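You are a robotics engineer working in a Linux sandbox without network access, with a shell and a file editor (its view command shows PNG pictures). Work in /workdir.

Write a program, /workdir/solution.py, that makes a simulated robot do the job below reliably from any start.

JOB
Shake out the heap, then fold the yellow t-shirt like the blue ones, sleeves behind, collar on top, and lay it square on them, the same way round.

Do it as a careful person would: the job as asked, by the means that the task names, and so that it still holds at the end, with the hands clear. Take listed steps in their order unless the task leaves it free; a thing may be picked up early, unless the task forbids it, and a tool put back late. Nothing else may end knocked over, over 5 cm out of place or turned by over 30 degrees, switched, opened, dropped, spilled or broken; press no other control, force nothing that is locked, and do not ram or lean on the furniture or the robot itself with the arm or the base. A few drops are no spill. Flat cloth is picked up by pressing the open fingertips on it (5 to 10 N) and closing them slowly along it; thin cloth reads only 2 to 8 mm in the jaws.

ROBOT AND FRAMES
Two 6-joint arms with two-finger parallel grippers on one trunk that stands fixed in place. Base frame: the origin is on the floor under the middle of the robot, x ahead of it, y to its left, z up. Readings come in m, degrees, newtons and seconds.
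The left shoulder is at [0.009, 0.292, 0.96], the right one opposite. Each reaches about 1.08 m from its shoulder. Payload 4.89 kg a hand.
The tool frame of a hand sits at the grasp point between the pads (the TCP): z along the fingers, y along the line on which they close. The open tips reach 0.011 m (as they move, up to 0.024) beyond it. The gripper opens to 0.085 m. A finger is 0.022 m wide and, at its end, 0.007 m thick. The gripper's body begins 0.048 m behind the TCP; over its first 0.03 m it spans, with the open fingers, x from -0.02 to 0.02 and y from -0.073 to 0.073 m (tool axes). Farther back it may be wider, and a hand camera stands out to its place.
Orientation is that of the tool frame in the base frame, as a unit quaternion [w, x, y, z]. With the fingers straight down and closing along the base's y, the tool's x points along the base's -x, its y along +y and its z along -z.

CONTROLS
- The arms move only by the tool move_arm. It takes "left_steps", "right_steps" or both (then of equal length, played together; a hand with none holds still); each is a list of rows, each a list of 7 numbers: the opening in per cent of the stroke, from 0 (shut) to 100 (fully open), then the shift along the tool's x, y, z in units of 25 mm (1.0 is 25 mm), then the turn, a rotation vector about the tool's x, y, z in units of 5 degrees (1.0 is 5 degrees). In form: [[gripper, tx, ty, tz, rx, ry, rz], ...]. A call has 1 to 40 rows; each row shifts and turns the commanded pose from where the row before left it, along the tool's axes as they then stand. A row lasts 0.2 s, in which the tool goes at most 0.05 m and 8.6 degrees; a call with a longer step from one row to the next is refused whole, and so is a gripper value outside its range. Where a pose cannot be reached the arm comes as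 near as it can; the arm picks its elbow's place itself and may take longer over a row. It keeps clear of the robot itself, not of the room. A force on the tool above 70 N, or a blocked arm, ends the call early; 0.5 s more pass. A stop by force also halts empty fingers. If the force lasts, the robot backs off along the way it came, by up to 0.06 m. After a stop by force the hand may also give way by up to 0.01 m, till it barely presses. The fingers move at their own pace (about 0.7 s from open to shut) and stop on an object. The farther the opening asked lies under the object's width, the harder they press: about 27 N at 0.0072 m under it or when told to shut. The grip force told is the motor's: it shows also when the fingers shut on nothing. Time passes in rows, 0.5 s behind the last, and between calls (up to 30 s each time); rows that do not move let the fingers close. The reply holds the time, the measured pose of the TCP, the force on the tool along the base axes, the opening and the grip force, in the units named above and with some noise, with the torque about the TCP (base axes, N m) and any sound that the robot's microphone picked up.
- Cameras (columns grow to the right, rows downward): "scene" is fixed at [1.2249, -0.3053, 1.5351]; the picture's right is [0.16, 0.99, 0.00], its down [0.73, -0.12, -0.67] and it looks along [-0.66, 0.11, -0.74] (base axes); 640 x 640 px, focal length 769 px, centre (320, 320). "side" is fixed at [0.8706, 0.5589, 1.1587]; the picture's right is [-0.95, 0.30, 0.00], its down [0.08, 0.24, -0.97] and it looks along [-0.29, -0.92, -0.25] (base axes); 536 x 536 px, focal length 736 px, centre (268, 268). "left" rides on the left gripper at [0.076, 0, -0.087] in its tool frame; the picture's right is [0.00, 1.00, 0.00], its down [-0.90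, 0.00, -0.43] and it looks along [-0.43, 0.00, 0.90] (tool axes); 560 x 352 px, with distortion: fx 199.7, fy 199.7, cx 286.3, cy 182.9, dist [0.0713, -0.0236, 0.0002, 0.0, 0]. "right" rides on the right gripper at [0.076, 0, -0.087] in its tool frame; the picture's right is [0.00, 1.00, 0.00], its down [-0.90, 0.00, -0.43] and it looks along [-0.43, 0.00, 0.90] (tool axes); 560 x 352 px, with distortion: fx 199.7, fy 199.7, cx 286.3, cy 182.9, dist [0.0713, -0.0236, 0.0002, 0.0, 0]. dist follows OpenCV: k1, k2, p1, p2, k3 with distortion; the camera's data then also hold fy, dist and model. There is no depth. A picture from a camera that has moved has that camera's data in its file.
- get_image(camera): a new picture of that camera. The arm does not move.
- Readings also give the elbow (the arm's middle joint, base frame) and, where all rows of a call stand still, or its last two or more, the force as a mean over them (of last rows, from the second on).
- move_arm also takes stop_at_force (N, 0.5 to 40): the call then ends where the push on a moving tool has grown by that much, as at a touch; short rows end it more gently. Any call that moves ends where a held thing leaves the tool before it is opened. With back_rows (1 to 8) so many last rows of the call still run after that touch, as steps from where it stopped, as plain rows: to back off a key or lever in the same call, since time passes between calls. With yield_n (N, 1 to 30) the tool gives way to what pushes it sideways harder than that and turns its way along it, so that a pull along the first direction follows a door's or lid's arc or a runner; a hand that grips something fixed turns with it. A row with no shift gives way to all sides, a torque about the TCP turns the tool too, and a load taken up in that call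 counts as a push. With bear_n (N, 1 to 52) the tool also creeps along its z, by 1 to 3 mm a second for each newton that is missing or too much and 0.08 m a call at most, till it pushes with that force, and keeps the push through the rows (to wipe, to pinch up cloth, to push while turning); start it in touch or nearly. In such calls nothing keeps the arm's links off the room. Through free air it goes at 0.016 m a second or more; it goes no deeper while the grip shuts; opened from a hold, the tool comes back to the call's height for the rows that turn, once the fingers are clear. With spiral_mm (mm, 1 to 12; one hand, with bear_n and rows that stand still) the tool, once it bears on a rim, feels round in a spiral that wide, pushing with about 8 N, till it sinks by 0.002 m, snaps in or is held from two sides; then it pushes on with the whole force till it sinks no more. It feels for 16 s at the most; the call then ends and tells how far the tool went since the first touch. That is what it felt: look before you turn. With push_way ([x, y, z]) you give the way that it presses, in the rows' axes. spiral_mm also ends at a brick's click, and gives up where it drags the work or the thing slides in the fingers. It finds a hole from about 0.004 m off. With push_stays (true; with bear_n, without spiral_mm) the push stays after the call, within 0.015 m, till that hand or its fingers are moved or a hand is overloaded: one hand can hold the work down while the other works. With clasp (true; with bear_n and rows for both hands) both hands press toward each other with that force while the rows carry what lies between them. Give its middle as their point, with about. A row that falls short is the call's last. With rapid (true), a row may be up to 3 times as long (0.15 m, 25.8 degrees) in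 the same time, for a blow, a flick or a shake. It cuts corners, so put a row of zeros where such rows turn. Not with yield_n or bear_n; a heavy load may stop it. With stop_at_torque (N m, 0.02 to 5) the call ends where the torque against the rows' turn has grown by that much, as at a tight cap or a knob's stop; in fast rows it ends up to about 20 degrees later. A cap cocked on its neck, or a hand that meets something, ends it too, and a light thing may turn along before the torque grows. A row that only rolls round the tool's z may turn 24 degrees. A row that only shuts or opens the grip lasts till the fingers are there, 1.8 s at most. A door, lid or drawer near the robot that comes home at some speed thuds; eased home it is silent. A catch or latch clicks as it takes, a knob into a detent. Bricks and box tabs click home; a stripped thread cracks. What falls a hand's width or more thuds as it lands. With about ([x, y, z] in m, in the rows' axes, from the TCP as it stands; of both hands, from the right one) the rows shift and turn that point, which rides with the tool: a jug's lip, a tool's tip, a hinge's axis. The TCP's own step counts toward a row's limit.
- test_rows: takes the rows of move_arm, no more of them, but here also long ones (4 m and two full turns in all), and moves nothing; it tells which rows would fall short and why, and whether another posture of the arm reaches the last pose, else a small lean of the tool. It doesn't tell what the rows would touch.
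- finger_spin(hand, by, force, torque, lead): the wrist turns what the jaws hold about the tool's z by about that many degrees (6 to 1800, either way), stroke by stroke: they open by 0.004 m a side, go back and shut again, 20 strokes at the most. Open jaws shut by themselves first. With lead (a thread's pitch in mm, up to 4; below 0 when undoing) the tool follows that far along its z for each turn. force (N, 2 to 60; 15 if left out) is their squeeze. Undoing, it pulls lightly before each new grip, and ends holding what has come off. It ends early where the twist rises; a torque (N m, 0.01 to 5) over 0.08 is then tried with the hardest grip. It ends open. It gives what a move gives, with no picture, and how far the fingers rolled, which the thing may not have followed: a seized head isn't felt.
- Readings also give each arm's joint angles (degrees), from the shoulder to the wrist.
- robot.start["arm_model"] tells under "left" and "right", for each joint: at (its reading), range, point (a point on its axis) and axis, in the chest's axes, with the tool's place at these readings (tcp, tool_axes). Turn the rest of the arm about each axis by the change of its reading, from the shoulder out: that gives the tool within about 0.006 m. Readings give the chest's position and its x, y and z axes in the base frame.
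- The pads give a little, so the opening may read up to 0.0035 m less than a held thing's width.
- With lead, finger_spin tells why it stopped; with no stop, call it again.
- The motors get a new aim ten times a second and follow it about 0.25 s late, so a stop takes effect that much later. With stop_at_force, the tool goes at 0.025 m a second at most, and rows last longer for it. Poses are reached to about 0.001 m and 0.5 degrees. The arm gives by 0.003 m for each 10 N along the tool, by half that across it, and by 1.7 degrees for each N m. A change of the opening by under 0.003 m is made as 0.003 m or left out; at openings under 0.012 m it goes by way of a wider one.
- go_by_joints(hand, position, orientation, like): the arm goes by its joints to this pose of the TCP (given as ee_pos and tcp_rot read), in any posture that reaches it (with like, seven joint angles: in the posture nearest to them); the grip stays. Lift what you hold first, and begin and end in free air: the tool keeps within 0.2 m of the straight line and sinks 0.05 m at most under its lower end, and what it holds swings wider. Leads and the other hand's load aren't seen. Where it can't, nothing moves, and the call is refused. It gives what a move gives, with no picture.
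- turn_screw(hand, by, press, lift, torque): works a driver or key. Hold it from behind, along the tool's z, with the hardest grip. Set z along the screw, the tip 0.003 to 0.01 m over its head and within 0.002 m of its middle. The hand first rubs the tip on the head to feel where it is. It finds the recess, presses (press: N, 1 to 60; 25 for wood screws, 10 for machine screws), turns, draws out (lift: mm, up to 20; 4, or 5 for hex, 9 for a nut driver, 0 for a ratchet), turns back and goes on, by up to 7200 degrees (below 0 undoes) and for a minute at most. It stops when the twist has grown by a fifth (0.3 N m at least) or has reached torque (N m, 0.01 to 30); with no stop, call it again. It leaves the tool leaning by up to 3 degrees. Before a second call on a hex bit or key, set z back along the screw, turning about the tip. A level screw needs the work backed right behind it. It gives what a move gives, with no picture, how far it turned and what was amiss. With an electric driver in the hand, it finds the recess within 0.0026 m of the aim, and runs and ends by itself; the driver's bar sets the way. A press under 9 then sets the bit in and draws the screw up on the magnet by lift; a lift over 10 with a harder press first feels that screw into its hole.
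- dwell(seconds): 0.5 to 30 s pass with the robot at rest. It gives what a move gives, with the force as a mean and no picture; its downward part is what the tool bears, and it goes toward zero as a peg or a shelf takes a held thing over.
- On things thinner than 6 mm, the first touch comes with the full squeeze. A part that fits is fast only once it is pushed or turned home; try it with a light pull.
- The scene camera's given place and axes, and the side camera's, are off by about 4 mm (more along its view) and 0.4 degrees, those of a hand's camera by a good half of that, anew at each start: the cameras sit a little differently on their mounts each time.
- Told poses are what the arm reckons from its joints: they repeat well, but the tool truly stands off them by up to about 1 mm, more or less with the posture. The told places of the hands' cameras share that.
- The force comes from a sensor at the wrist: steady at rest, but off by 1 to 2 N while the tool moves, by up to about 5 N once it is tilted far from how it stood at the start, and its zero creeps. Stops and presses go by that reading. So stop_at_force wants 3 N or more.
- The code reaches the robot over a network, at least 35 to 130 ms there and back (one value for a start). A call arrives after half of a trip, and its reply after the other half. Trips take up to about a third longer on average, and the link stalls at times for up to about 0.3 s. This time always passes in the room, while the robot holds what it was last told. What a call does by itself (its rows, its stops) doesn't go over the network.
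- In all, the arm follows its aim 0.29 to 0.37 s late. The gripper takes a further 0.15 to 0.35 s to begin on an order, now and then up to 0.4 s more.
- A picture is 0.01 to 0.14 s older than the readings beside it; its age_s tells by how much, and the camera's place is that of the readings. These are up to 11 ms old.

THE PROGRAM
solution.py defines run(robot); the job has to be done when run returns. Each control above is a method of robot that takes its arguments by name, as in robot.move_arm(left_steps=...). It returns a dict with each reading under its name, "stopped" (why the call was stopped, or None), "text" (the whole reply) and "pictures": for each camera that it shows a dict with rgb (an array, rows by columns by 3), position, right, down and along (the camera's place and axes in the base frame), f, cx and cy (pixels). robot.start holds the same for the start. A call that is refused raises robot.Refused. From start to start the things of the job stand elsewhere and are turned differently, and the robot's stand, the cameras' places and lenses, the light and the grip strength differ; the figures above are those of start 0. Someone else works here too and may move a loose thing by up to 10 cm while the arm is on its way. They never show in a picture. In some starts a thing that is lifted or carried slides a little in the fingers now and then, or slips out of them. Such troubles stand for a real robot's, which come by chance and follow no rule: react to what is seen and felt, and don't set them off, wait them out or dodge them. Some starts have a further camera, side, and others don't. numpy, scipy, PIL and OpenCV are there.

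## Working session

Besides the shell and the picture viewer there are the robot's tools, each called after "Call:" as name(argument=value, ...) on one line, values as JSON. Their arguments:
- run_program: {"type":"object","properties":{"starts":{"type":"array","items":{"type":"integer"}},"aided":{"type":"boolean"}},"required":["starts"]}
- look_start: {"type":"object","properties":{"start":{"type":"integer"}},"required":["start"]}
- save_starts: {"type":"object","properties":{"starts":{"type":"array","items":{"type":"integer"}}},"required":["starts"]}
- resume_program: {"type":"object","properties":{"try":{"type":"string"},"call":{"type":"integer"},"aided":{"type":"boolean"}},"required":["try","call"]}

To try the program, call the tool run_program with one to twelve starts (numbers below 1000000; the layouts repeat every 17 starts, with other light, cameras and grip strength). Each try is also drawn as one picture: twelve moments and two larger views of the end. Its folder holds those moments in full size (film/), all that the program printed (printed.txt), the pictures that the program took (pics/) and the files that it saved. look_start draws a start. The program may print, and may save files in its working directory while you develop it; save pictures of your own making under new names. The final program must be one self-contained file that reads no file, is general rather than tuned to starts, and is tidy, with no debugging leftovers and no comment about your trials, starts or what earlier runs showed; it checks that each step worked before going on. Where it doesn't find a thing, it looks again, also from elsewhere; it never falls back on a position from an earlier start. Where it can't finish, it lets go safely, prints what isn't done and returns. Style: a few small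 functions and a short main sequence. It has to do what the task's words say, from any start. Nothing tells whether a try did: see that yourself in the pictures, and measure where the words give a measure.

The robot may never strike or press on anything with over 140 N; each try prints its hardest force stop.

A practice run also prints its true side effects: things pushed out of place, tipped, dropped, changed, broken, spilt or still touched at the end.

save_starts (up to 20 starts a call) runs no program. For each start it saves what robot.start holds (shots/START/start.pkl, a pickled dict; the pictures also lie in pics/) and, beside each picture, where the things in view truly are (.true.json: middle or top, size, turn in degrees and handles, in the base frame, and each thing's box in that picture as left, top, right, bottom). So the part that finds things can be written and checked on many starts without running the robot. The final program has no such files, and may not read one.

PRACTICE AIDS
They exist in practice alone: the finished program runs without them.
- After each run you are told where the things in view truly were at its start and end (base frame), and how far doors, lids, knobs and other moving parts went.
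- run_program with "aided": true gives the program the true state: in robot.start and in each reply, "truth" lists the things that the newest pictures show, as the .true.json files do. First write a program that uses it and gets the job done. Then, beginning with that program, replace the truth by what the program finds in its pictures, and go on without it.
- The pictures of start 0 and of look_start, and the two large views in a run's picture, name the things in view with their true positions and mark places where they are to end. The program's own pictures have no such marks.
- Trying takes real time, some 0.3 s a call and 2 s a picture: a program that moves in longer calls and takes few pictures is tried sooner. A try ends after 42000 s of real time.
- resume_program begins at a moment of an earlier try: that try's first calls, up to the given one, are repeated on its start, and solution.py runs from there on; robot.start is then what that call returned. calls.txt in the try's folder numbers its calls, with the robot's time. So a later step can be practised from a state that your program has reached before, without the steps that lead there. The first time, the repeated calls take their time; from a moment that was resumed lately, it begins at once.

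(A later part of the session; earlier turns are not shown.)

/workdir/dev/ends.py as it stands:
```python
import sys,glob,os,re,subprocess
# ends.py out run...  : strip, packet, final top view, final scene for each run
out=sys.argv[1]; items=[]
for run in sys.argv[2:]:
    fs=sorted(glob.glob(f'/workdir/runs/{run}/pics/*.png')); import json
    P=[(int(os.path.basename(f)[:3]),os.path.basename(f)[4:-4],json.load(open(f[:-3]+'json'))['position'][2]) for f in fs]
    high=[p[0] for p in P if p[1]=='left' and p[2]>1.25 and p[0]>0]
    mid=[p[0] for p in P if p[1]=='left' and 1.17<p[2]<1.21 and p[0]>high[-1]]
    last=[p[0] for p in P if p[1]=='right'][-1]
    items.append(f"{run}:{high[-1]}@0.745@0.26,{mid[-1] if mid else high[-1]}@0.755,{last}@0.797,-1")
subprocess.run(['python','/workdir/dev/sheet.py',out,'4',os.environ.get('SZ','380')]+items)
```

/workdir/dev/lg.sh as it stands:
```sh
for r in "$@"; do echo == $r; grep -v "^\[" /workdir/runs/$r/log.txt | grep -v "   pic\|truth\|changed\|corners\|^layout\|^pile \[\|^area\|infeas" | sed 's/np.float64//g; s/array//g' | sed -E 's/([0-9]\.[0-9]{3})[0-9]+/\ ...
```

Call:
run_program(starts=[638400,109135,736547,950097,549108,210061,606692,17495,430613,435517,651719,275468], aided=true)

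```text
start 638400: the program ran to its end; ended at 222 s after 128 calls; force stops 0; side effects: none; picture: runs/025_start638400/film.png
truly, at the start (base frame, m): small yellow t-shirt middle [0.824, 0.18, 0.772], its own corners (two of the hem, then the upper outer ends) [[0.748, 0.157, 0.741], [0.816, 0.182, 0.741], [0.894, 0.095, 0.741], [0.753, 0.242, 0.741]], the middle of its top edge [0.911, 0.176, 0.745], 21% lying open; folded blue t-shirt middle [0.56, 0.264, 0.771], turned -68.0 degrees; folded blue t-shirt middle [0.562, 0.257, 0.75], turned -71.0 degrees
truly, at the end (base frame, m): small yellow t-shirt middle [0.546, 0.255, 0.796], its own corners (two of the hem, then the upper outer ends) [[0.597, 0.28, 0.798], [0.647, 0.243, 0.792], [0.573, 0.266, 0.8], [0.486, 0.33, 0.79]], the middle of its top edge [0.659, 0.288, 0.783], 29% lying open; folded blue t-shirt middle [0.56, 0.264, 0.771], turned -68.0 degrees; folded blue t-shirt middle [0.562, 0.257, 0.75], turned -71.0 degrees
off [-0.002 -0.007] size 0.223 0.198 fill 0.926
Done: the shirt lies folded on the pile, its edges within 1.6 cm and its size within 1.9 cm of the pile's.

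start 109135: the program ran to its end; ended at 194 s after 116 calls; force stops 0; side effects: none; picture: runs/025_start109135/film.png
truly, at the start (base frame, m): small yellow t-shirt middle [0.717, 0.096, 0.772], its own corners (two of the hem, then the upper outer ends) [[0.643, 0.066, 0.741], [0.709, 0.097, 0.741], [0.795, 0.018, 0.741], [0.64, 0.151, 0.741]], the middle of its top edge [0.804, 0.101, 0.745], 20% lying open; folded blue t-shirt middle [0.518, 0.242, 0.771], turned -70.0 degrees; folded blue t-shirt middle [0.521, 0.236, 0.75], turned -73.0 degrees
truly, at the end (base frame, m): small yellow t-shirt middle [0.474, 0.563, 0.756], its own corners (two of the hem, then the upper outer ends) [[0.612, 0.543, 0.751], [0.624, 0.522, 0.758], [0.485, 0.598, 0.764], [0.468, 0.699, 0.742]], the middle of its top edge [0.373, 0.552, 0.742], 32% lying open
A step failed: the sides are not folded in evenly.

start 736547: the program ran to its end; ended at 205 s after 128 calls; force stops 0; side effects: none; picture: runs/025_start736547/film.png
truly, at the start (base frame, m): small yellow t-shirt middle [0.799, 0.076, 0.772], its own corners (two of the hem, then the upper outer ends) [[0.725, 0.048, 0.741], [0.792, 0.077, 0.741], [0.875, -0.004, 0.741], [0.724, 0.133, 0.741]], the middle of its top edge [0.886, 0.079, 0.745], 21% lying open; folded blue t-shirt middle [0.503, 0.166, 0.771], turned -59.0 degrees; folded blue t-shirt middle [0.505, 0.155, 0.75], turned -61.0 degrees
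truly, at the end (base frame, m): small yellow t-shirt middle [0.509, 0.164, 0.795], its own corners (two of the hem, then the upper outer ends) [[0.559, 0.22, 0.805], [0.606, 0.17, 0.788], [0.554, 0.147, 0.794], [0.505, 0.208, 0.791]], the middle of its top edge [0.606, 0.217, 0.782], 28% lying open; folded blue t-shirt middle [0.503, 0.166, 0.771], turned -59.0 degrees; folded blue t-shirt middle [0.505, 0.155, 0.75], turned -61.0 degrees
off [ 0.01  -0.004] size 0.217 0.191 fill 0.924
Done: the shirt lies folded on the pile, its edges within 1.2 cm and its size within 1.2 cm of the pile's.

start 950097: the program ran to its end; ended at 198 s after 124 calls; force stops 0; side effects: none; picture: runs/025_start950097/film.png
truly, at the start (base frame, m): small yellow t-shirt middle [0.815, 0.093, 0.772], its own corners (two of the hem, then the upper outer ends) [[0.737, 0.081, 0.741], [0.808, 0.096, 0.741], [0.874, 0.0, 0.741], [0.753, 0.165, 0.741]], the middle of its top edge [0.901, 0.079, 0.745], 21% lying open; folded blue t-shirt middle [0.577, 0.184, 0.771], turned -88.0 degrees; folded blue t-shirt middle [0.576, 0.176, 0.75], turned -91.0 degrees
truly, at the end (base frame, m): small yellow t-shirt middle [0.571, 0.181, 0.796], its own corners (two of the hem, then the upper outer ends) [[0.654, 0.212, 0.804], [0.666, 0.141, 0.79], [0.58, 0.148, 0.795], [0.564, 0.208, 0.792]], the middle of its top edge [0.678, 0.178, 0.783], 27% lying open; folded blue t-shirt middle [0.577, 0.184, 0.771], turned -88.0 degrees; folded blue t-shirt middle [0.576, 0.176, 0.75], turned -91.0 degrees
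off [ 0.005 -0.004] size 0.213 0.186 fill 0.957
Done: the shirt lies folded on the pile, its edges within 0.7 cm and its size within 0.5 cm of the pile's.

start 549108: the program ran to its end; ended at 206 s after 123 calls; force stops 0; side effects: none; picture: runs/025_start549108/film.png
truly, at the start (base frame, m): small yellow t-shirt middle [0.743, 0.08, 0.772], its own corners (two of the hem, then the upper outer ends) [[0.664, 0.084, 0.741], [0.737, 0.084, 0.741], [0.781, -0.024, 0.741], [0.697, 0.162, 0.741]], the middle of its top edge [0.824, 0.048, 0.745], 21% lying open; folded blue t-shirt middle [0.526, 0.113, 0.771], turned -96.0 degrees; folded blue t-shirt middle [0.523, 0.1, 0.75], turned -98.0 degrees
truly, at the end (base frame, m): small yellow t-shirt middle [0.526, 0.116, 0.795], its own corners (two of the hem, then the upper outer ends) [[0.612, 0.13, 0.8], [0.618, 0.062, 0.788], [0.572, 0.107, 0.803], [0.542, 0.12, 0.786]], the middle of its top edge [0.632, 0.091, 0.787], 27% lying open; folded blue t-shirt middle [0.526, 0.113, 0.771], turned -96.0 degrees; folded blue t-shirt middle [0.523, 0.1, 0.75], turned -98.0 degrees
off [0.007 0.002] size 0.22 0.182 fill 0.949
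Done: the shirt lies folded on the pile, its edges within 0.9 cm and its size within 0.5 cm of the pile's.

start 210061: the program ran to its end; ended at 196 s after 125 calls; force stops 0; side effects: none; picture: runs/025_start210061/film.png
truly, at the start (base frame, m): small yellow t-shirt middle [0.676, -0.035, 0.772], its own corners (two of the hem, then the upper outer ends) [[0.6, -0.057, 0.741], [0.668, -0.033, 0.741], [0.746, -0.121, 0.741], [0.606, 0.028, 0.741]], the middle of its top edge [0.763, -0.039, 0.745], 21% lying open; folded blue t-shirt middle [0.381, 0.062, 0.771], turned -66.0 degrees; folded blue t-shirt middle [0.383, 0.053, 0.75], turned -69.0 degrees
truly, at the end (base frame, m): small yellow t-shirt middle [0.369, 0.06, 0.795], its own corners (two of the hem, then the upper outer ends) [[0.43, 0.108, 0.803], [0.485, 0.06, 0.787], [0.402, 0.044, 0.788], [0.341, 0.086, 0.801]], the middle of its top edge [0.467, 0.098, 0.785], 27% lying open; folded blue t-shirt middle [0.381, 0.062, 0.771], turned -66.0 degrees; folded blue t-shirt middle [0.383, 0.053, 0.75], turned -69.0 degrees; green napkin middle [0.685, 0.914, 0.761], its own corners [[0.649, 0.925, 0.741], [0.584, 0.853, 0.741], [0.756, 0.764, 0.741], [0.759, 1.008, 0.741]], 33% lying open
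off [-0.001  0.003] size 0.218 0.192 fill 0.918
Done: the shirt lies folded on the pile, its edges within 0.7 cm and its size within 0.9 cm of the pile's.

start 606692: the program ran to its end; ended at 201 s after 135 calls; force stops 0; side effects: none; picture: runs/025_start606692/film.png
truly, at the start (base frame, m): small yellow t-shirt middle [0.762, 0.063, 0.772], its own corners (two of the hem, then the upper outer ends) [[0.683, 0.068, 0.741], [0.756, 0.067, 0.741], [0.799, -0.041, 0.741], [0.718, 0.146, 0.741]], the middle of its top edge [0.842, 0.029, 0.745], 20% lying open; folded blue t-shirt middle [0.444, -0.026, 0.771], turned -90.0 degrees; folded blue t-shirt middle [0.442, -0.035, 0.75], turned -92.0 degrees
truly, at the end (base frame, m): small yellow t-shirt middle [0.439, -0.032, 0.795], its own corners (two of the hem, then the upper outer ends) [[0.53, -0.027, 0.796], [0.544, -0.09, 0.792], [0.443, 0.014, 0.814], [0.469, -0.004, 0.8]], the middle of its top edge [0.544, -0.064, 0.789], 27% lying open; folded blue t-shirt middle [0.444, -0.026, 0.771], turned -90.0 degrees; folded blue t-shirt middle [0.442, -0.035, 0.75], turned -92.0 degrees
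off [ 0.004 -0.009] size 0.215 0.194 fill 0.934
Done: the shirt lies folded on the pile, its edges within 1.6 cm and its size within 1.4 cm of the pile's.

start 17495: the program ran to its end; ended at 215 s after 145 calls; force stops 0; side effects: none; picture: runs/025_start17495/film.png
truly, at the start (base frame, m): small yellow t-shirt middle [0.677, -0.077, 0.772], its own corners (two of the hem, then the upper outer ends) [[0.599, -0.091, 0.741], [0.67, -0.074, 0.741], [0.738, -0.168, 0.741], [0.613, -0.007, 0.741]], the middle of its top edge [0.763, -0.088, 0.745], 20% lying open; folded blue t-shirt middle [0.432, 0.054, 0.771], turned -69.0 degrees; folded blue t-shirt middle [0.435, 0.048, 0.75], turned -72.0 degrees
truly, at the end (base frame, m): small yellow t-shirt middle [0.425, 0.057, 0.796], its own corners (two of the hem, then the upper outer ends) [[0.519, 0.094, 0.792], [0.544, 0.047, 0.791], [0.424, 0.059, 0.809], [0.428, 0.049, 0.796]], the middle of its top edge [0.526, 0.095, 0.793], 26% lying open; folded blue t-shirt middle [0.432, 0.054, 0.771], turned -69.0 degrees; folded blue t-shirt middle [0.435, 0.048, 0.75], turned -72.0 degrees; green napkin middle [0.685, 0.914, 0.761], its own corners [[0.649, 0.925, 0.741], [0.584, 0.853, 0.741], [0.756, 0.764, 0.741], [0.759, 1.008, 0.741]], 33% lying open
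off [0.003 0.001] size 0.21 0.187 fill 0.926
Done: the shirt lies folded on the pile, its edges within 0.5 cm and its size within 0.9 cm of the pile's.

start 430613: the program ran to its end; ended at 198 s after 123 calls; force stops 0; side effects: none; picture: runs/025_start430613/film.png
truly, at the start (base frame, m): small yellow t-shirt middle [0.758, -0.036, 0.772], its own corners (two of the hem, then the upper outer ends) [[0.679, -0.041, 0.741], [0.751, -0.032, 0.741], [0.808, -0.134, 0.741], [0.702, 0.041, 0.741]], the middle of its top edge [0.842, -0.058, 0.745], 20% lying open; folded blue t-shirt middle [0.497, 0.073, 0.771], turned -74.0 degrees; folded blue t-shirt middle [0.499, 0.07, 0.75], turned -77.0 degrees
truly, at the end (base frame, m): small yellow t-shirt middle [0.488, 0.065, 0.795], its own corners (two of the hem, then the upper outer ends) [[0.558, 0.111, 0.797], [0.596, 0.04, 0.791], [0.532, 0.032, 0.794], [0.486, 0.1, 0.79]], the middle of its top edge [0.594, 0.089, 0.786], 27% lying open; folded blue t-shirt middle [0.497, 0.073, 0.771], turned -74.0 degrees; folded blue t-shirt middle [0.499, 0.07, 0.75], turned -77.0 degrees
off [-0.001 -0.005] size 0.224 0.189 fill 0.913
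Done: the shirt lies folded on the pile, its edges within 1.1 cm and its size within 1.3 cm of the pile's.

start 435517: the program ran to its end; ended at 198 s after 137 calls; force stops 0; side effects: none; picture: runs/025_start435517/film.png
truly, at the start (base frame, m): small yellow t-shirt middle [0.779, 0.046, 0.772], its own corners (two of the hem, then the upper outer ends) [[0.702, 0.025, 0.741], [0.772, 0.048, 0.741], [0.847, -0.041, 0.741], [0.71, 0.11, 0.741]], the middle of its top edge [0.866, 0.04, 0.745], 21% lying open; folded blue t-shirt middle [0.499, -0.011, 0.771], turned -85.0 degrees; folded blue t-shirt middle [0.501, -0.016, 0.75], turned -87.0 degrees
truly, at the end (base frame, m): small yellow t-shirt middle [0.494, -0.009, 0.797], its own corners (two of the hem, then the upper outer ends) [[0.583, -0.001, 0.802], [0.591, -0.033, 0.795], [0.5, 0.001, 0.807], [0.479, -0.019, 0.794]], the middle of its top edge [0.604, -0.007, 0.788], 26% lying open; folded blue t-shirt middle [0.499, -0.011, 0.771], turned -85.0 degrees; folded blue t-shirt middle [0.501, -0.016, 0.75], turned -87.0 degrees
off [0.007 0.004] size 0.216 0.184 fill 0.932
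Done: the shirt lies folded on the pile, its edges within 0.8 cm and its size within 0.4 cm of the pile's.

start 651719: the program ran to its end; ended at 216 s after 137 calls; force stops 0; side effects: none; picture: runs/025_start651719/film.png
truly, at the start (base frame, m): small yellow t-shirt middle [0.693, -0.268, 0.772], its own corners (two of the hem, then the upper outer ends) [[0.613, -0.267, 0.741], [0.686, -0.264, 0.741], [0.735, -0.37, 0.741], [0.644, -0.187, 0.741]], the middle of its top edge [0.775, -0.297, 0.745], 20% lying open; folded blue t-shirt middle [0.383, -0.181, 0.771], turned -112.0 degrees; folded blue t-shirt middle [0.377, -0.184, 0.75], turned -114.0 degrees
truly, at the end (base frame, m): small yellow t-shirt middle [0.376, -0.186, 0.796], its own corners (two of the hem, then the upper outer ends) [[0.46, -0.217, 0.791], [0.453, -0.264, 0.788], [0.388, -0.182, 0.811], [0.36, -0.174, 0.794]], the middle of its top edge [0.477, -0.237, 0.786], 27% lying open; folded blue t-shirt middle [0.383, -0.181, 0.771], turned -112.0 degrees; folded blue t-shirt middle [0.377, -0.184, 0.75], turned -114.0 degrees; green napkin middle [0.685, 0.714, 0.761], its own corners [[0.648, 0.726, 0.741], [0.584, 0.653, 0.741], [0.755, 0.564, 0.741], [0.759, 0.808, 0.741]], 33% lying open
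off [ 0.006 -0.006] size 0.214 0.188 fill 0.961
Done: the shirt lies folded on the pile, its edges within 1.0 cm and its size within 0.7 cm of the pile's.

start 275468: the program ran to its end; ended at 195 s after 127 calls; force stops 0; side effects: none; picture: runs/025_start275468/film.png
truly, at the start (base frame, m): small yellow t-shirt middle [0.868, -0.246, 0.772], its own corners (two of the hem, then the upper outer ends) [[0.79, -0.262, 0.741], [0.86, -0.244, 0.741], [0.93, -0.337, 0.741], [0.803, -0.178, 0.741]], the middle of its top edge [0.954, -0.257, 0.745], 21% lying open; folded blue t-shirt middle [0.585, -0.151, 0.771], turned -91.0 degrees; folded blue t-shirt middle [0.584, -0.16, 0.75], turned -93.0 degrees
truly, at the end (base frame, m): small yellow t-shirt middle [0.586, -0.15, 0.796], its own corners (two of the hem, then the upper outer ends) [[0.665, -0.13, 0.791], [0.68, -0.162, 0.797], [0.597, -0.166, 0.786], [0.589, -0.115, 0.796]], the middle of its top edge [0.694, -0.166, 0.791], 25% lying open; folded blue t-shirt middle [0.585, -0.151, 0.771], turned -91.0 degrees; folded blue t-shirt middle [0.584, -0.16, 0.75], turned -93.0 degrees
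off [0.012 0.   ] size 0.222 0.18 fill 0.911
Done: the shirt lies folded on the pile, its edges within 1.7 cm and its size within 0.9 cm of the pile's.
```

```bash
cd /workdir/dev; bash lg.sh 025_start109135 025_start638400; SZ=300 python ends.py /tmp/e.png 025_start638400 025_start736547 025_start950097 025_start549108 025_start210061 025_start606692; SZ=300 python ends.py /tmp/e2.png 025_start17495 025_start430613 025_start435517 025_start651719 025_start275468; cat flaps2.py sheet.py | head -70
```

```text
== 025_start109135
wall 0.87
flat [([0.37 , 0.548])] [-1. -0.] 0.281 0.766
hem end 0.7 0
flat [] [-1. -0.] 0.440 1.0
-1/0.3:0.133 -1/0.022:0.064 -1/0.38:-0.017 -1/0.3:-0.012 -1/0.022:-0.004 1/0.3:0.104 1/0.022:0.073 1/0.38:0.004 1/0.3:-0.006 1/0.022:-0.007 
band {'middle': ([0.591, 0.547]), 'along': ([ 0.995, -0.1 ]), 'length': (0.443), 'width': (0.175), 'widths': ([0.18 , 0.176, 0.176, 0.174, 0.176, 0.172, 0.168, 0.17 , 0.172])}
top limit 0.624 excess 0.196 pull 0.074
hem seen from [0.447 0.562] middle [0.632 0.542] askew 0.013 lead 0.022
hem seen from [0.532 0.551] middle [0.574 0.569] askew 0.129 lead -0.018
missed the hem is not where it should be
band {'middle': ([0.505, 0.569]), 'along': ([ 0.974, -0.224]), 'length': (0.280), 'width': (0.232), 'widths': ([0.206, 0.222, 0.24 , 0.242, 0.236, 0.178, 0.178, 0.178, 0.178])}
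trouble the sides are not folded in evenly
== 025_start638400
wall 0.934
flat [([0.353, 0.554])] [-1. -0.] 0.293 0.790
hem end 0.659 -10
flat [] [-1. -0.] 0.433 1.0
-1/0.3:0.129 -1/0.022:0.064 -1/0.38:-0.003 -1/0.3:0.000 -1/0.022:-0.011 1/0.3:0.132 1/0.022:0.070 1/0.38:-0.004 1/0.3:-0.001 1/0.022:-0.014 
band {'middle': ([0.587, 0.565]), 'along': ([0.995, 0.096]), 'length': (0.442), 'width': (0.178), 'widths': ([0.176, 0.182, 0.18 , 0.182, 0.182, 0.182, 0.18 , 0.178, 0.174])}
top limit 0.524 excess 0.292 pull 0.068
hem seen from [0.347 0.542] middle [0.535 0.559] askew 0.013 lead 0.027
hem seen from [0.435 0.549] middle [0.533 0.559] askew 0.014 lead 0.019
hem seen from [0.493 0.555] middle [0.532 0.558] askew 0.012 lead 0.024
packet {'middle': ([0.474, 0.547]), 'along': ([0.992, 0.129]), 'length': (0.235), 'width': (0.197), 'widths': ([0.204, 0.206, 0.204, 0.202, 0.196, 0.194, 0.186, 0.178, 0.172])} [([0.48 , 0.509])]
pile now (([ 0.004, -0.001]), (-3.727), 0.215, 0.190)
import sys,glob,os,json,subprocess,re
# flaps2.py out run... : the high views that follow a move of the cloth, from the flat shirt on
out=sys.argv[1]; items=[]; n=int(os.environ.get('N','5'))
for run in sys.argv[2:]:
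    fs=sorted(glob.glob(f'/workdir/runs/{run}/pics/*.png'))
    P=[(int(os.path.basename(f)[:3]),os.path.basename(f)[4:-4],json.load(open(f[:-3]+'json'))['position'][2]) for f in fs]
    high=[p[0] for p in P if p[1]=='left' and p[2]>1.25 and p[0]>0]
    keep=[k for i,k in enumerate(high) if i and k-high[i-1]>4][int(os.environ.get('SKIP','2')):]
    if P[5][1]=='right' and keep and not any(p[1]=='left' and p[2]>1.25 and 4<p[0]<11 for p in P): keep=[k for i,k in enumerate(high) if i and k-high[i-1]>4][1:]
    keep=(keep+keep[-1:]*n)[:n]
    items.append(f"{run}:"+",".join(f"{k}@0.745@0.27" for k in keep))
subprocess.run(['python','/workdir/dev/sheet.py',out,str(n),os.environ.get('SZ','300')]+items)
import sys,glob,os,numpy as np,cv2
from util import *
# usage: sheet.py out cols size item...   item = run:idx[@z[@R]] (top view for hand cams with @z, else raw picture)
out,cols,size=sys.argv[1],int(sys.argv[2]),int(sys.argv[3]); ims=[]
for a in sys.argv[4:]:
    run,_,sels=a.partition(':')
    fs=sorted(glob.glob(f'/workdir/runs/{run}/pics/*.png'))
    for sel in sels.split(','):
        sel,*zr=sel.split('@'); k=int(sel)
        f=fs[k] if k<0 else [f for f in fs if int(os.path.basename(f)[:3])==k][0]
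        p=load(f)
        if zr:
            z=float(zr[0]); R=float(zr[1]) if len(zr)>1 else 0.16
            big=top(p,z,0.1,1.1,-0.5,1.1,0.004).astype(float); m=((np.minimum(big[...,0],big[...,1])-big[...,2])/(big.max(-1)+12)>0.25)&(big[...,0]>big[...,1])
            n,lab,st,cen=cv2.connectedComponentsWithStats(m.astype(np.uint8)); c=p['position'][:2]
            if n>1:
                i=1+np.argmax(st[1:,4]); x,y,w,h=st[i,:4]; c=np.array([1.1-(y+h/2)*0.004,1.1-(x+w/2)*0.004])
            box=(c[0]-R,c[0]+R,c[1]-R,c[1]+R); res=2*R/size
            im=grid(top(p,z,*box,res),*box,res)[:size,:size]
        else:
            im=p['rgb']; h,w=im.shape[:2]; 
            if w>h: im=im[:,(w-h)//2:(w+h)//2]
            im=cv2.resize(im,(size,size),interpolation=cv2.INTER_AREA if h>size else cv2.INTER_CUBIC)
        im=np.ascontiguousarray(im); cv2.putText(im,f'{run} {os.path.basename(f)[:-4]}',(30,im.shape[0]-6),0,0.45,(0,0,255),1); ims.append(im)
montage(ims,cols,out)
```

View /tmp/e.png

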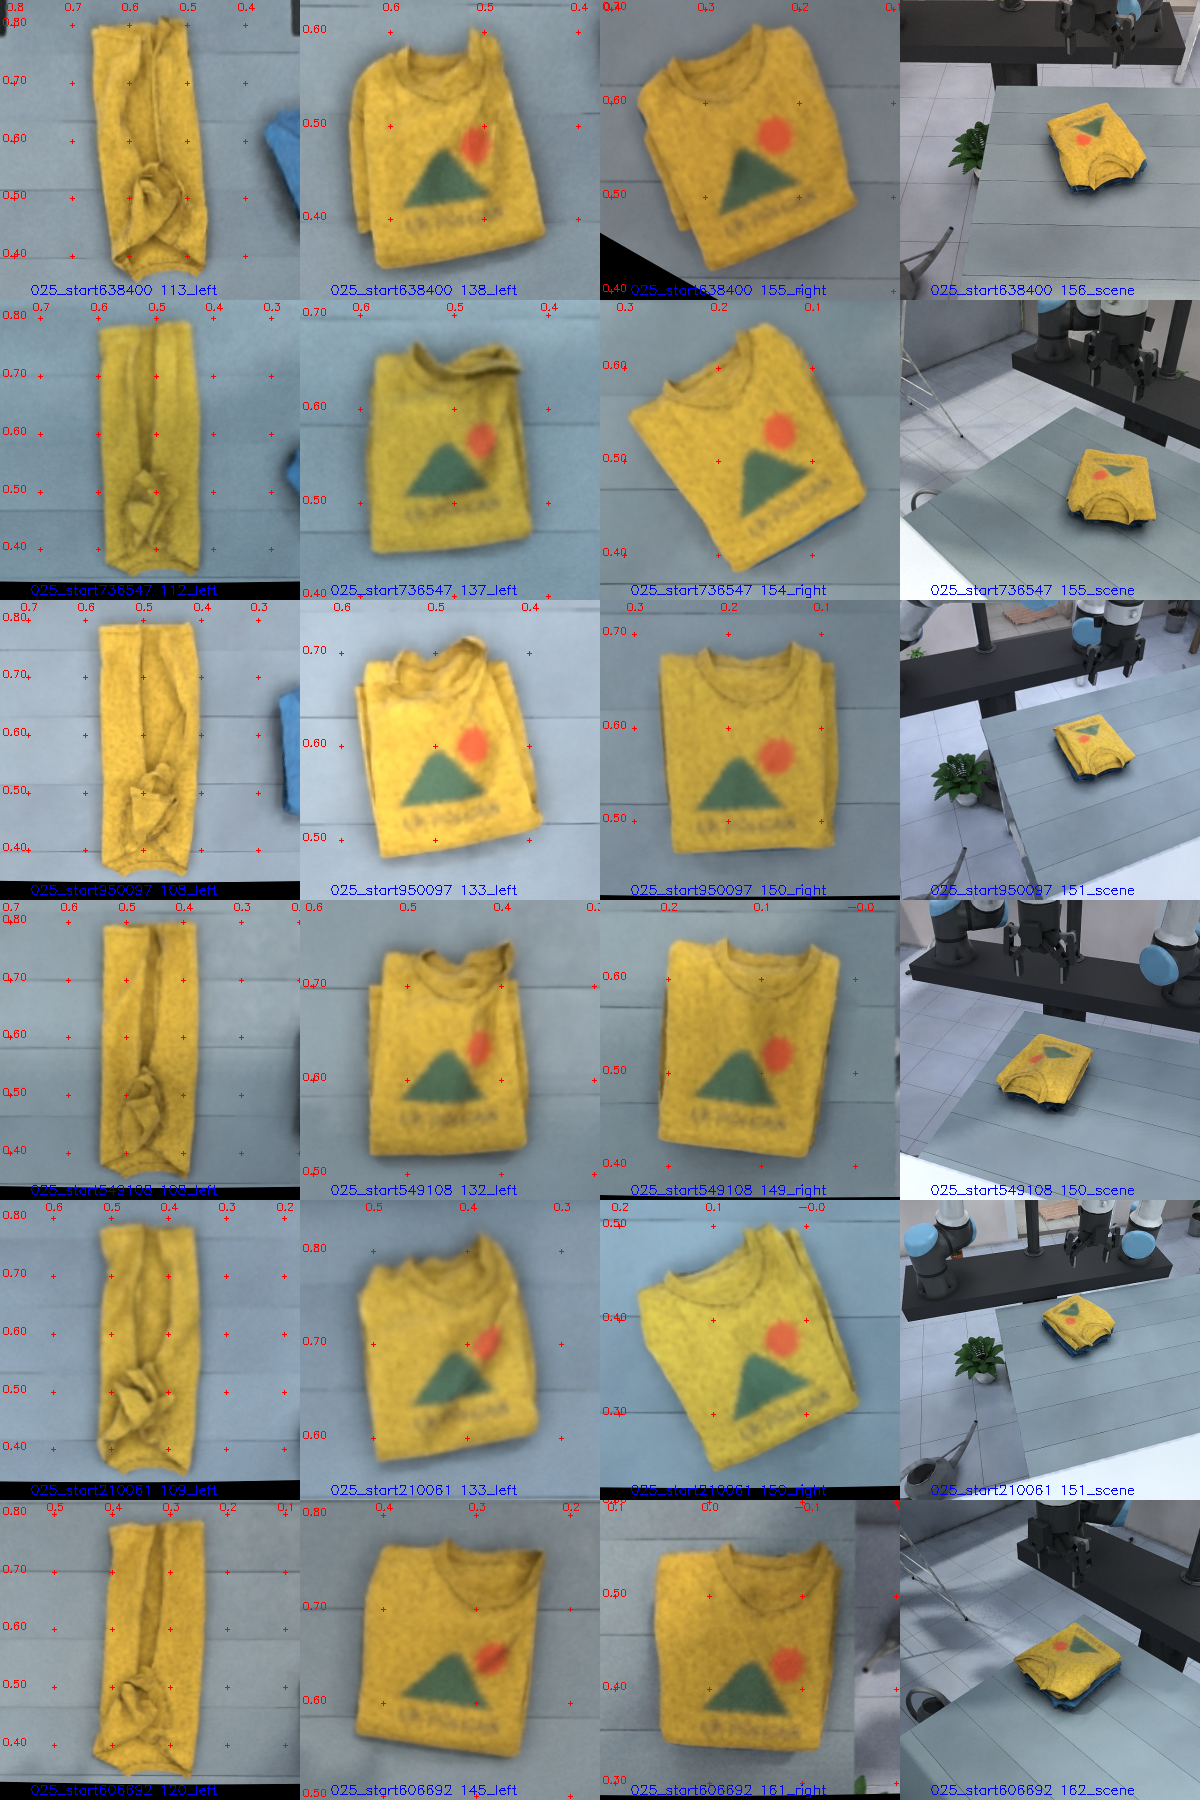

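View /tmp/e2.png

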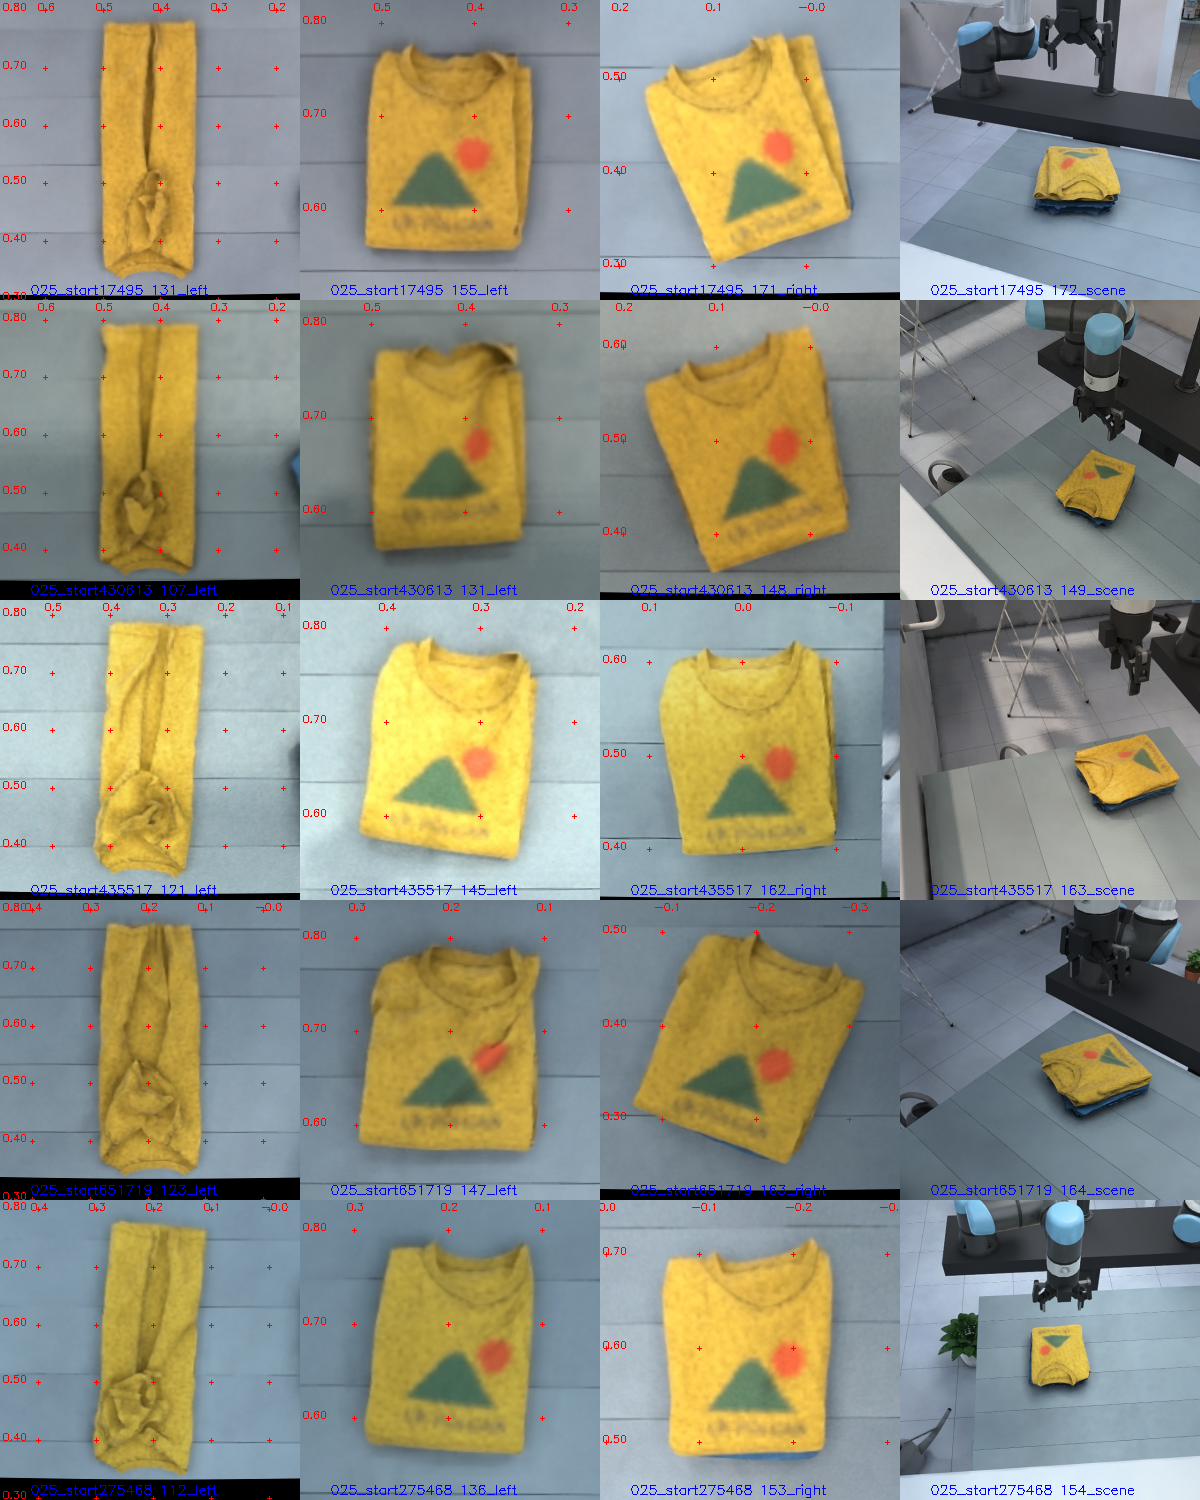

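```bash
cd /workdir/dev; tail -42 ../runs/025_start109135/log.txt | cut -c1-240; ls ../runs/025_start109135/pics | grep png | tail -14; cat raw.py
```

```text
[ 3531s  146.6]  1r l:[0.533, 0.549, 1.185] y-0 l[-2, 0] w85.3 F[-0.3, 0.5, -0.4] r:[0.45, -0.351, 1.101] y0 l[0, 0] w85.3 F[-0.2, -0.2, 0.2] 
   truth left {'centre': [0.507, 0.56, 0.75], 'top_z': 0.794, 'own_corners': [[0.723, 0.537, 0.751], [0.725, 0.519, 0.758], [0.425, 0.584, 0.756], [0.438, 0.585, 0.773]], 'lies_open': 0.48, 'neck': [0.305, 0.557, 0.742]}
fold in 1 0.3 hem [0.734 0.541] [-0.996  0.085] beyond -0.0068
[ 3535s  147.8]  1r l:[0.532, 0.549, 1.185] y-0 l[-2, 0] w85.3 F[-0.3, 0.4, -0.1] r:[0.45, -0.351, 1.101] y0 l[0, 0] w85.3 F[-0.2, -0.3, 0.0] 
   truth left {'centre': [0.507, 0.56, 0.75], 'top_z': 0.794, 'own_corners': [[0.723, 0.537, 0.751], [0.725, 0.519, 0.758], [0.425, 0.584, 0.756], [0.438, 0.585, 0.773]], 'lies_open': 0.48, 'neck': [0.305, 0.557, 0.742]}
fold in 1 0.022 hem [0.734 0.541] [-0.997  0.083] beyond -0.0073
[ 3539s  149.0]  1r l:[0.532, 0.549, 1.185] y-0 l[-2, 0] w85.3 F[-0.4, 0.6, -0.3] r:[0.45, -0.351, 1.101] y0 l[0, 0] w85.3 F[-0.1, 0.0, 0.0] 
   truth left {'centre': [0.507, 0.56, 0.75], 'top_z': 0.794, 'own_corners': [[0.723, 0.537, 0.751], [0.725, 0.519, 0.758], [0.425, 0.584, 0.756], [0.438, 0.585, 0.773]], 'lies_open': 0.48, 'neck': [0.305, 0.557, 0.742]}
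[ 3547s  152.0]  9r l:[0.685, 0.537, 0.818] y-6 l[0, 0] w85.3 F[0.1, 1.0, -0.1] 
[ 3561s  153.3]  3r l:[0.685, 0.538, 0.739] y-6 l[0, 0] w85.3 F[0.3, 0.9, 0.1] 
[ 3657s  156.3] 11r l:[0.759, 0.529, 0.731] y-6 l[0, 0] w85.3 F[-2.1, 1.9, 4.2] 
[ 3685s  157.5]  2r l:[0.76, 0.529, 0.81] y-6 l[0, 0] w85.3 F[-0.4, 1.8, 0.6] 
[ 3693s  160.3] 10r l:[0.534, 0.549, 1.184] y-0 l[-2, 0] w85.3 F[0.4, 0.5, 0.3] r:[0.45, -0.351, 1.101] y0 l[0, 0] w85.3 F[-0.2, -0.4, -0.1] 
   truth left {'centre': [0.578, 0.552, 0.75], 'top_z': 0.794, 'own_corners': [[0.795, 0.529, 0.751], [0.8, 0.512, 0.758], [0.495, 0.575, 0.756], [0.508, 0.577, 0.773]], 'lies_open': 0.48, 'neck': [0.375, 0.546, 0.742]}
band {'middle': array([0.591, 0.547]), 'along': array([ 0.995, -0.1  ]), 'length': np.float64(0.44379634493498576), 'width': np.float64(0.1758752009165524), 'widths': array([0.18 , 0.176, 0.176, 0.174, 0.176, 0.172, 0.168, 0.17 , 0.172])}
[ 3709s  165.5] 20r l:[0.397, 0.643, 0.822] y-96 l[6, -1] w54.5 F[-0.1, 2.0, 0.4] r:[0.381, 0.501, 0.827] y104 l[1, 21] w54.5 F[-0.1, 0.2, -0.7] 
   truth left {'centre': [0.578, 0.552, 0.75], 'top_z': 0.794, 'own_corners': [[0.795, 0.529, 0.751], [0.8, 0.512, 0.758], [0.495, 0.575, 0.756], [0.508, 0.577, 0.773]], 'lies_open': 0.48, 'neck': [0.375, 0.546, 0.742]}
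   changed 0.0 seen 0.9901095019427764
   truth right {'centre': [0.578, 0.552, 0.75], 'top_z': 0.794, 'own_corners': [[0.795, 0.529, 0.751], [0.8, 0.512, 0.758], [0.495, 0.575, 0.756], [0.508, 0.577, 0.773]], 'lies_open': 0.48, 'neck': [0.375, 0.546, 0.742]}
   changed 0.0 seen 1.0
[ 3739s  167.5]  4r l:[0.396, 0.641, 0.742] y-96 l[6, -1] w54.5 F[-0.8, 0.6, 0.6] r:[0.382, 0.5, 0.747] y104 l[1, 21] w54.5 F[0.3, 0.0, -0.2] 
[ 3859s  170.4]  6r l:[0.422, 0.639, 0.744] y-96 l[6, -1] w2.0 F[-2.6, 2.2, 7.9] r:[0.407, 0.509, 0.746] y104 l[1, 21] w5.6 F[0.4, 1.1, 5.9] 
top limit 0.6249999999999999 excess 0.1966876789280233 pull 0.07469026714044652
[ 3982s  172.9]  8r l:[0.347, 0.646, 0.921] y-96 l[0, 0] w2.0 F[0.2, 1.1, -0.5] r:[0.332, 0.516, 0.921] y104 l[-2, 23] w3.6 F[-0.1, 0.3, -1.1] 
[ 4072s  175.1]  7r l:[0.377, 0.643, 0.842] y-96 l[0, -6] w2.0 F[-0.2, 0.0, 0.4] r:[0.361, 0.513, 0.841] y104 l[0, 18] w3.6 F[-0.5, 0.2, -0.6] 
[ 4149s  176.7]  4r l:[0.454, 0.626, 0.795] y-96 l[0, 0] w2.0 F[0.2, -0.3, -0.2] r:[0.439, 0.496, 0.797] y104 l[6, 18] w3.6 F[-0.3, 0.6, -0.7] 
   truth left {'centre': [0.45, 0.56, 0.757], 'top_z': 0.813, 'own_corners': [[0.611, 0.543, 0.751], [0.622, 0.523, 0.758], [0.398, 0.604, 0.761], [0.358, 0.668, 0.75]], 'lies_open': 0.33, 'neck': [0.425, 0.535, 0.808]}
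   truth right {'centre': [0.45, 0.56, 0.757], 'top_z': 0.813, 'own_corners': [[0.611, 0.543, 0.751], [0.622, 0.523, 0.758], [0.398, 0.604, 0.761], [0.358, 0.667, 0.75]], 'lies_open': 0.33, 'neck': [0.425, 0.536, 0.808]}
hem seen from [0.447 0.562] middle [0.632 0.542] askew 0.013 lead 0.0227
[ 4278s  179.6]  4r l:[0.545, 0.615, 0.833] y-96 l[0, 0] w2.0 F[-0.7, 0.9, 0.0] r:[0.519, 0.488, 0.835] y104 l[6, 24] w3.6 F[-0.1, 0.3, -1.0] 
   truth left {'centre': [0.495, 0.556, 0.764], 'top_z': 0.853, 'own_corners': [[0.611, 0.543, 0.751], [0.622, 0.522, 0.758], [0.476, 0.595, 0.756], [0.456, 0.695, 0.745]], 'lies_open': 0.29, 'neck': [0.511, 0.528, 0.85]}
   truth right {'centre': [0.495, 0.556, 0.764], 'top_z': 0.853, 'own_corners': [[0.611, 0.543, 0.751], [0.622, 0.522, 0.758], [0.476, 0.595, 0.756], [0.456, 0.695, 0.745]], 'lies_open': 0.29, 'neck': [0.511, 0.528, 0.85]}
hem seen from [0.532 0.551] middle [0.574 0.569] askew 0.129 lead -0.0186
missed the hem is not where it should be
[ 4438s  183.2]  7r l:[0.397, 0.642, 0.754] y-96 l[6, -1] w2.0 F[0.4, -0.2, 1.4] r:[0.38, 0.502, 0.755] y104 l[1, 21] w4.0 F[0.0, 0.9, -0.1] 
[ 4569s  186.1]  7r l:[0.396, 0.642, 0.814] y-96 l[6, -1] w40.0 F[-0.1, 0.8, 0.3] r:[0.381, 0.501, 0.814] y104 l[1, 21] w40.0 F[0.1, 0.3, -0.8] 
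[ 4601s  191.8] 20r l:[0.533, 0.548, 1.185] y-0 l[-2, 0] w85.3 F[0.4, 1.1, -0.5] r:[0.449, -0.35, 1.1] y0 l[0, 0] w85.3 F[-0.5, -0.2, -0.2] 
   truth left {'centre': [0.474, 0.563, 0.756], 'top_z': 0.802, 'own_corners': [[0.612, 0.543, 0.751], [0.624, 0.522, 0.758], [0.485, 0.598, 0.764], [0.468, 0.699, 0.742]], 'lies_open': 0.32, 'neck': [0.373, 0.552, 0.742]}
band {'middle': array([0.505, 0.569]), 'along': array([ 0.974, -0.224]), 'length': np.float64(0.28001598350125684), 'width': np.float64(0.23207599631175058), 'widths': array([0.206, 0.222, 0.24 , 0.242, 0.236, 0.178, 0.178, 0.178, 0.178])}
trouble the sides are not folded in evenly
[ 4606s  193.5]  3r l:[0.533, 0.548, 1.185] y-0 l[-2, 0] w85.3 F[0.0, 1.1, -0.4] r:[0.449, -0.35, 1.1] y0 l[0, 0] w85.3 F[-0.8, 0.1, 0.1] 
   truth scene {'centre': [0.474, 0.563, 0.756], 'top_z': 0.802, 'own_corners': [[0.612, 0.543, 0.751], [0.624, 0.522, 0.758], [0.485, 0.598, 0.764], [0.468, 0.699, 0.742]], 'lies_open': 0.32, 'neck': [0.373, 0.552, 0.742]}
099_left.png
106_left.png
108_left.png
110_left.png
112_left.png
120_left.png
122_left.png
123_right.png
130_left.png
131_right.png
134_left.png
135_right.png
140_left.png
142_scene.png
import sys,glob,os,numpy as np,cv2
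from util import *
# raw.py out cols scale run:idx,idx ... : whole pictures
out,cols,sc=sys.argv[1],int(sys.argv[2]),float(sys.argv[3]); ims=[]
for a in sys.argv[4:]:
    run,_,sels=a.partition(':')
    fs=sorted(glob.glob(f'/workdir/runs/{run}/pics/*.png'))
    for sel in sels.split(','):
        k=int(sel); f=fs[k] if k<0 else [f for f in fs if int(os.path.basename(f)[:3])==k][0]
        im=cv2.resize(load(f)['rgb'],None,fx=sc,fy=sc,interpolation=cv2.INTER_CUBIC if sc>1 else cv2.INTER_AREA)
        cv2.putText(im,f'{run} {os.path.basename(f)[:-4]}',(10,14),0,0.5,(255,0,0),1); ims.append(im)
montage(ims,cols,out)
```

```bash
cd /workdir/dev; python sheet.py /tmp/a.png 4 380 025_start109135:110@0.745@0.27,120@0.745@0.27,140@0.745@0.27,142; python raw.py /tmp/b.png 3 0.9 025_start109135:122,130,134,123,131,135; python -c "
from PIL import Image
a,b=Image.open('/tmp/a.png'),Image.open('/tmp/b.png'); W=Image.new('RGB',(max(a.width,b.width),a.height+b.height)); W.paste(a,(0,0)); W.paste(b,(0,a.height)); W.save('/tmp/c.png')"
```

```text
(no output)
```

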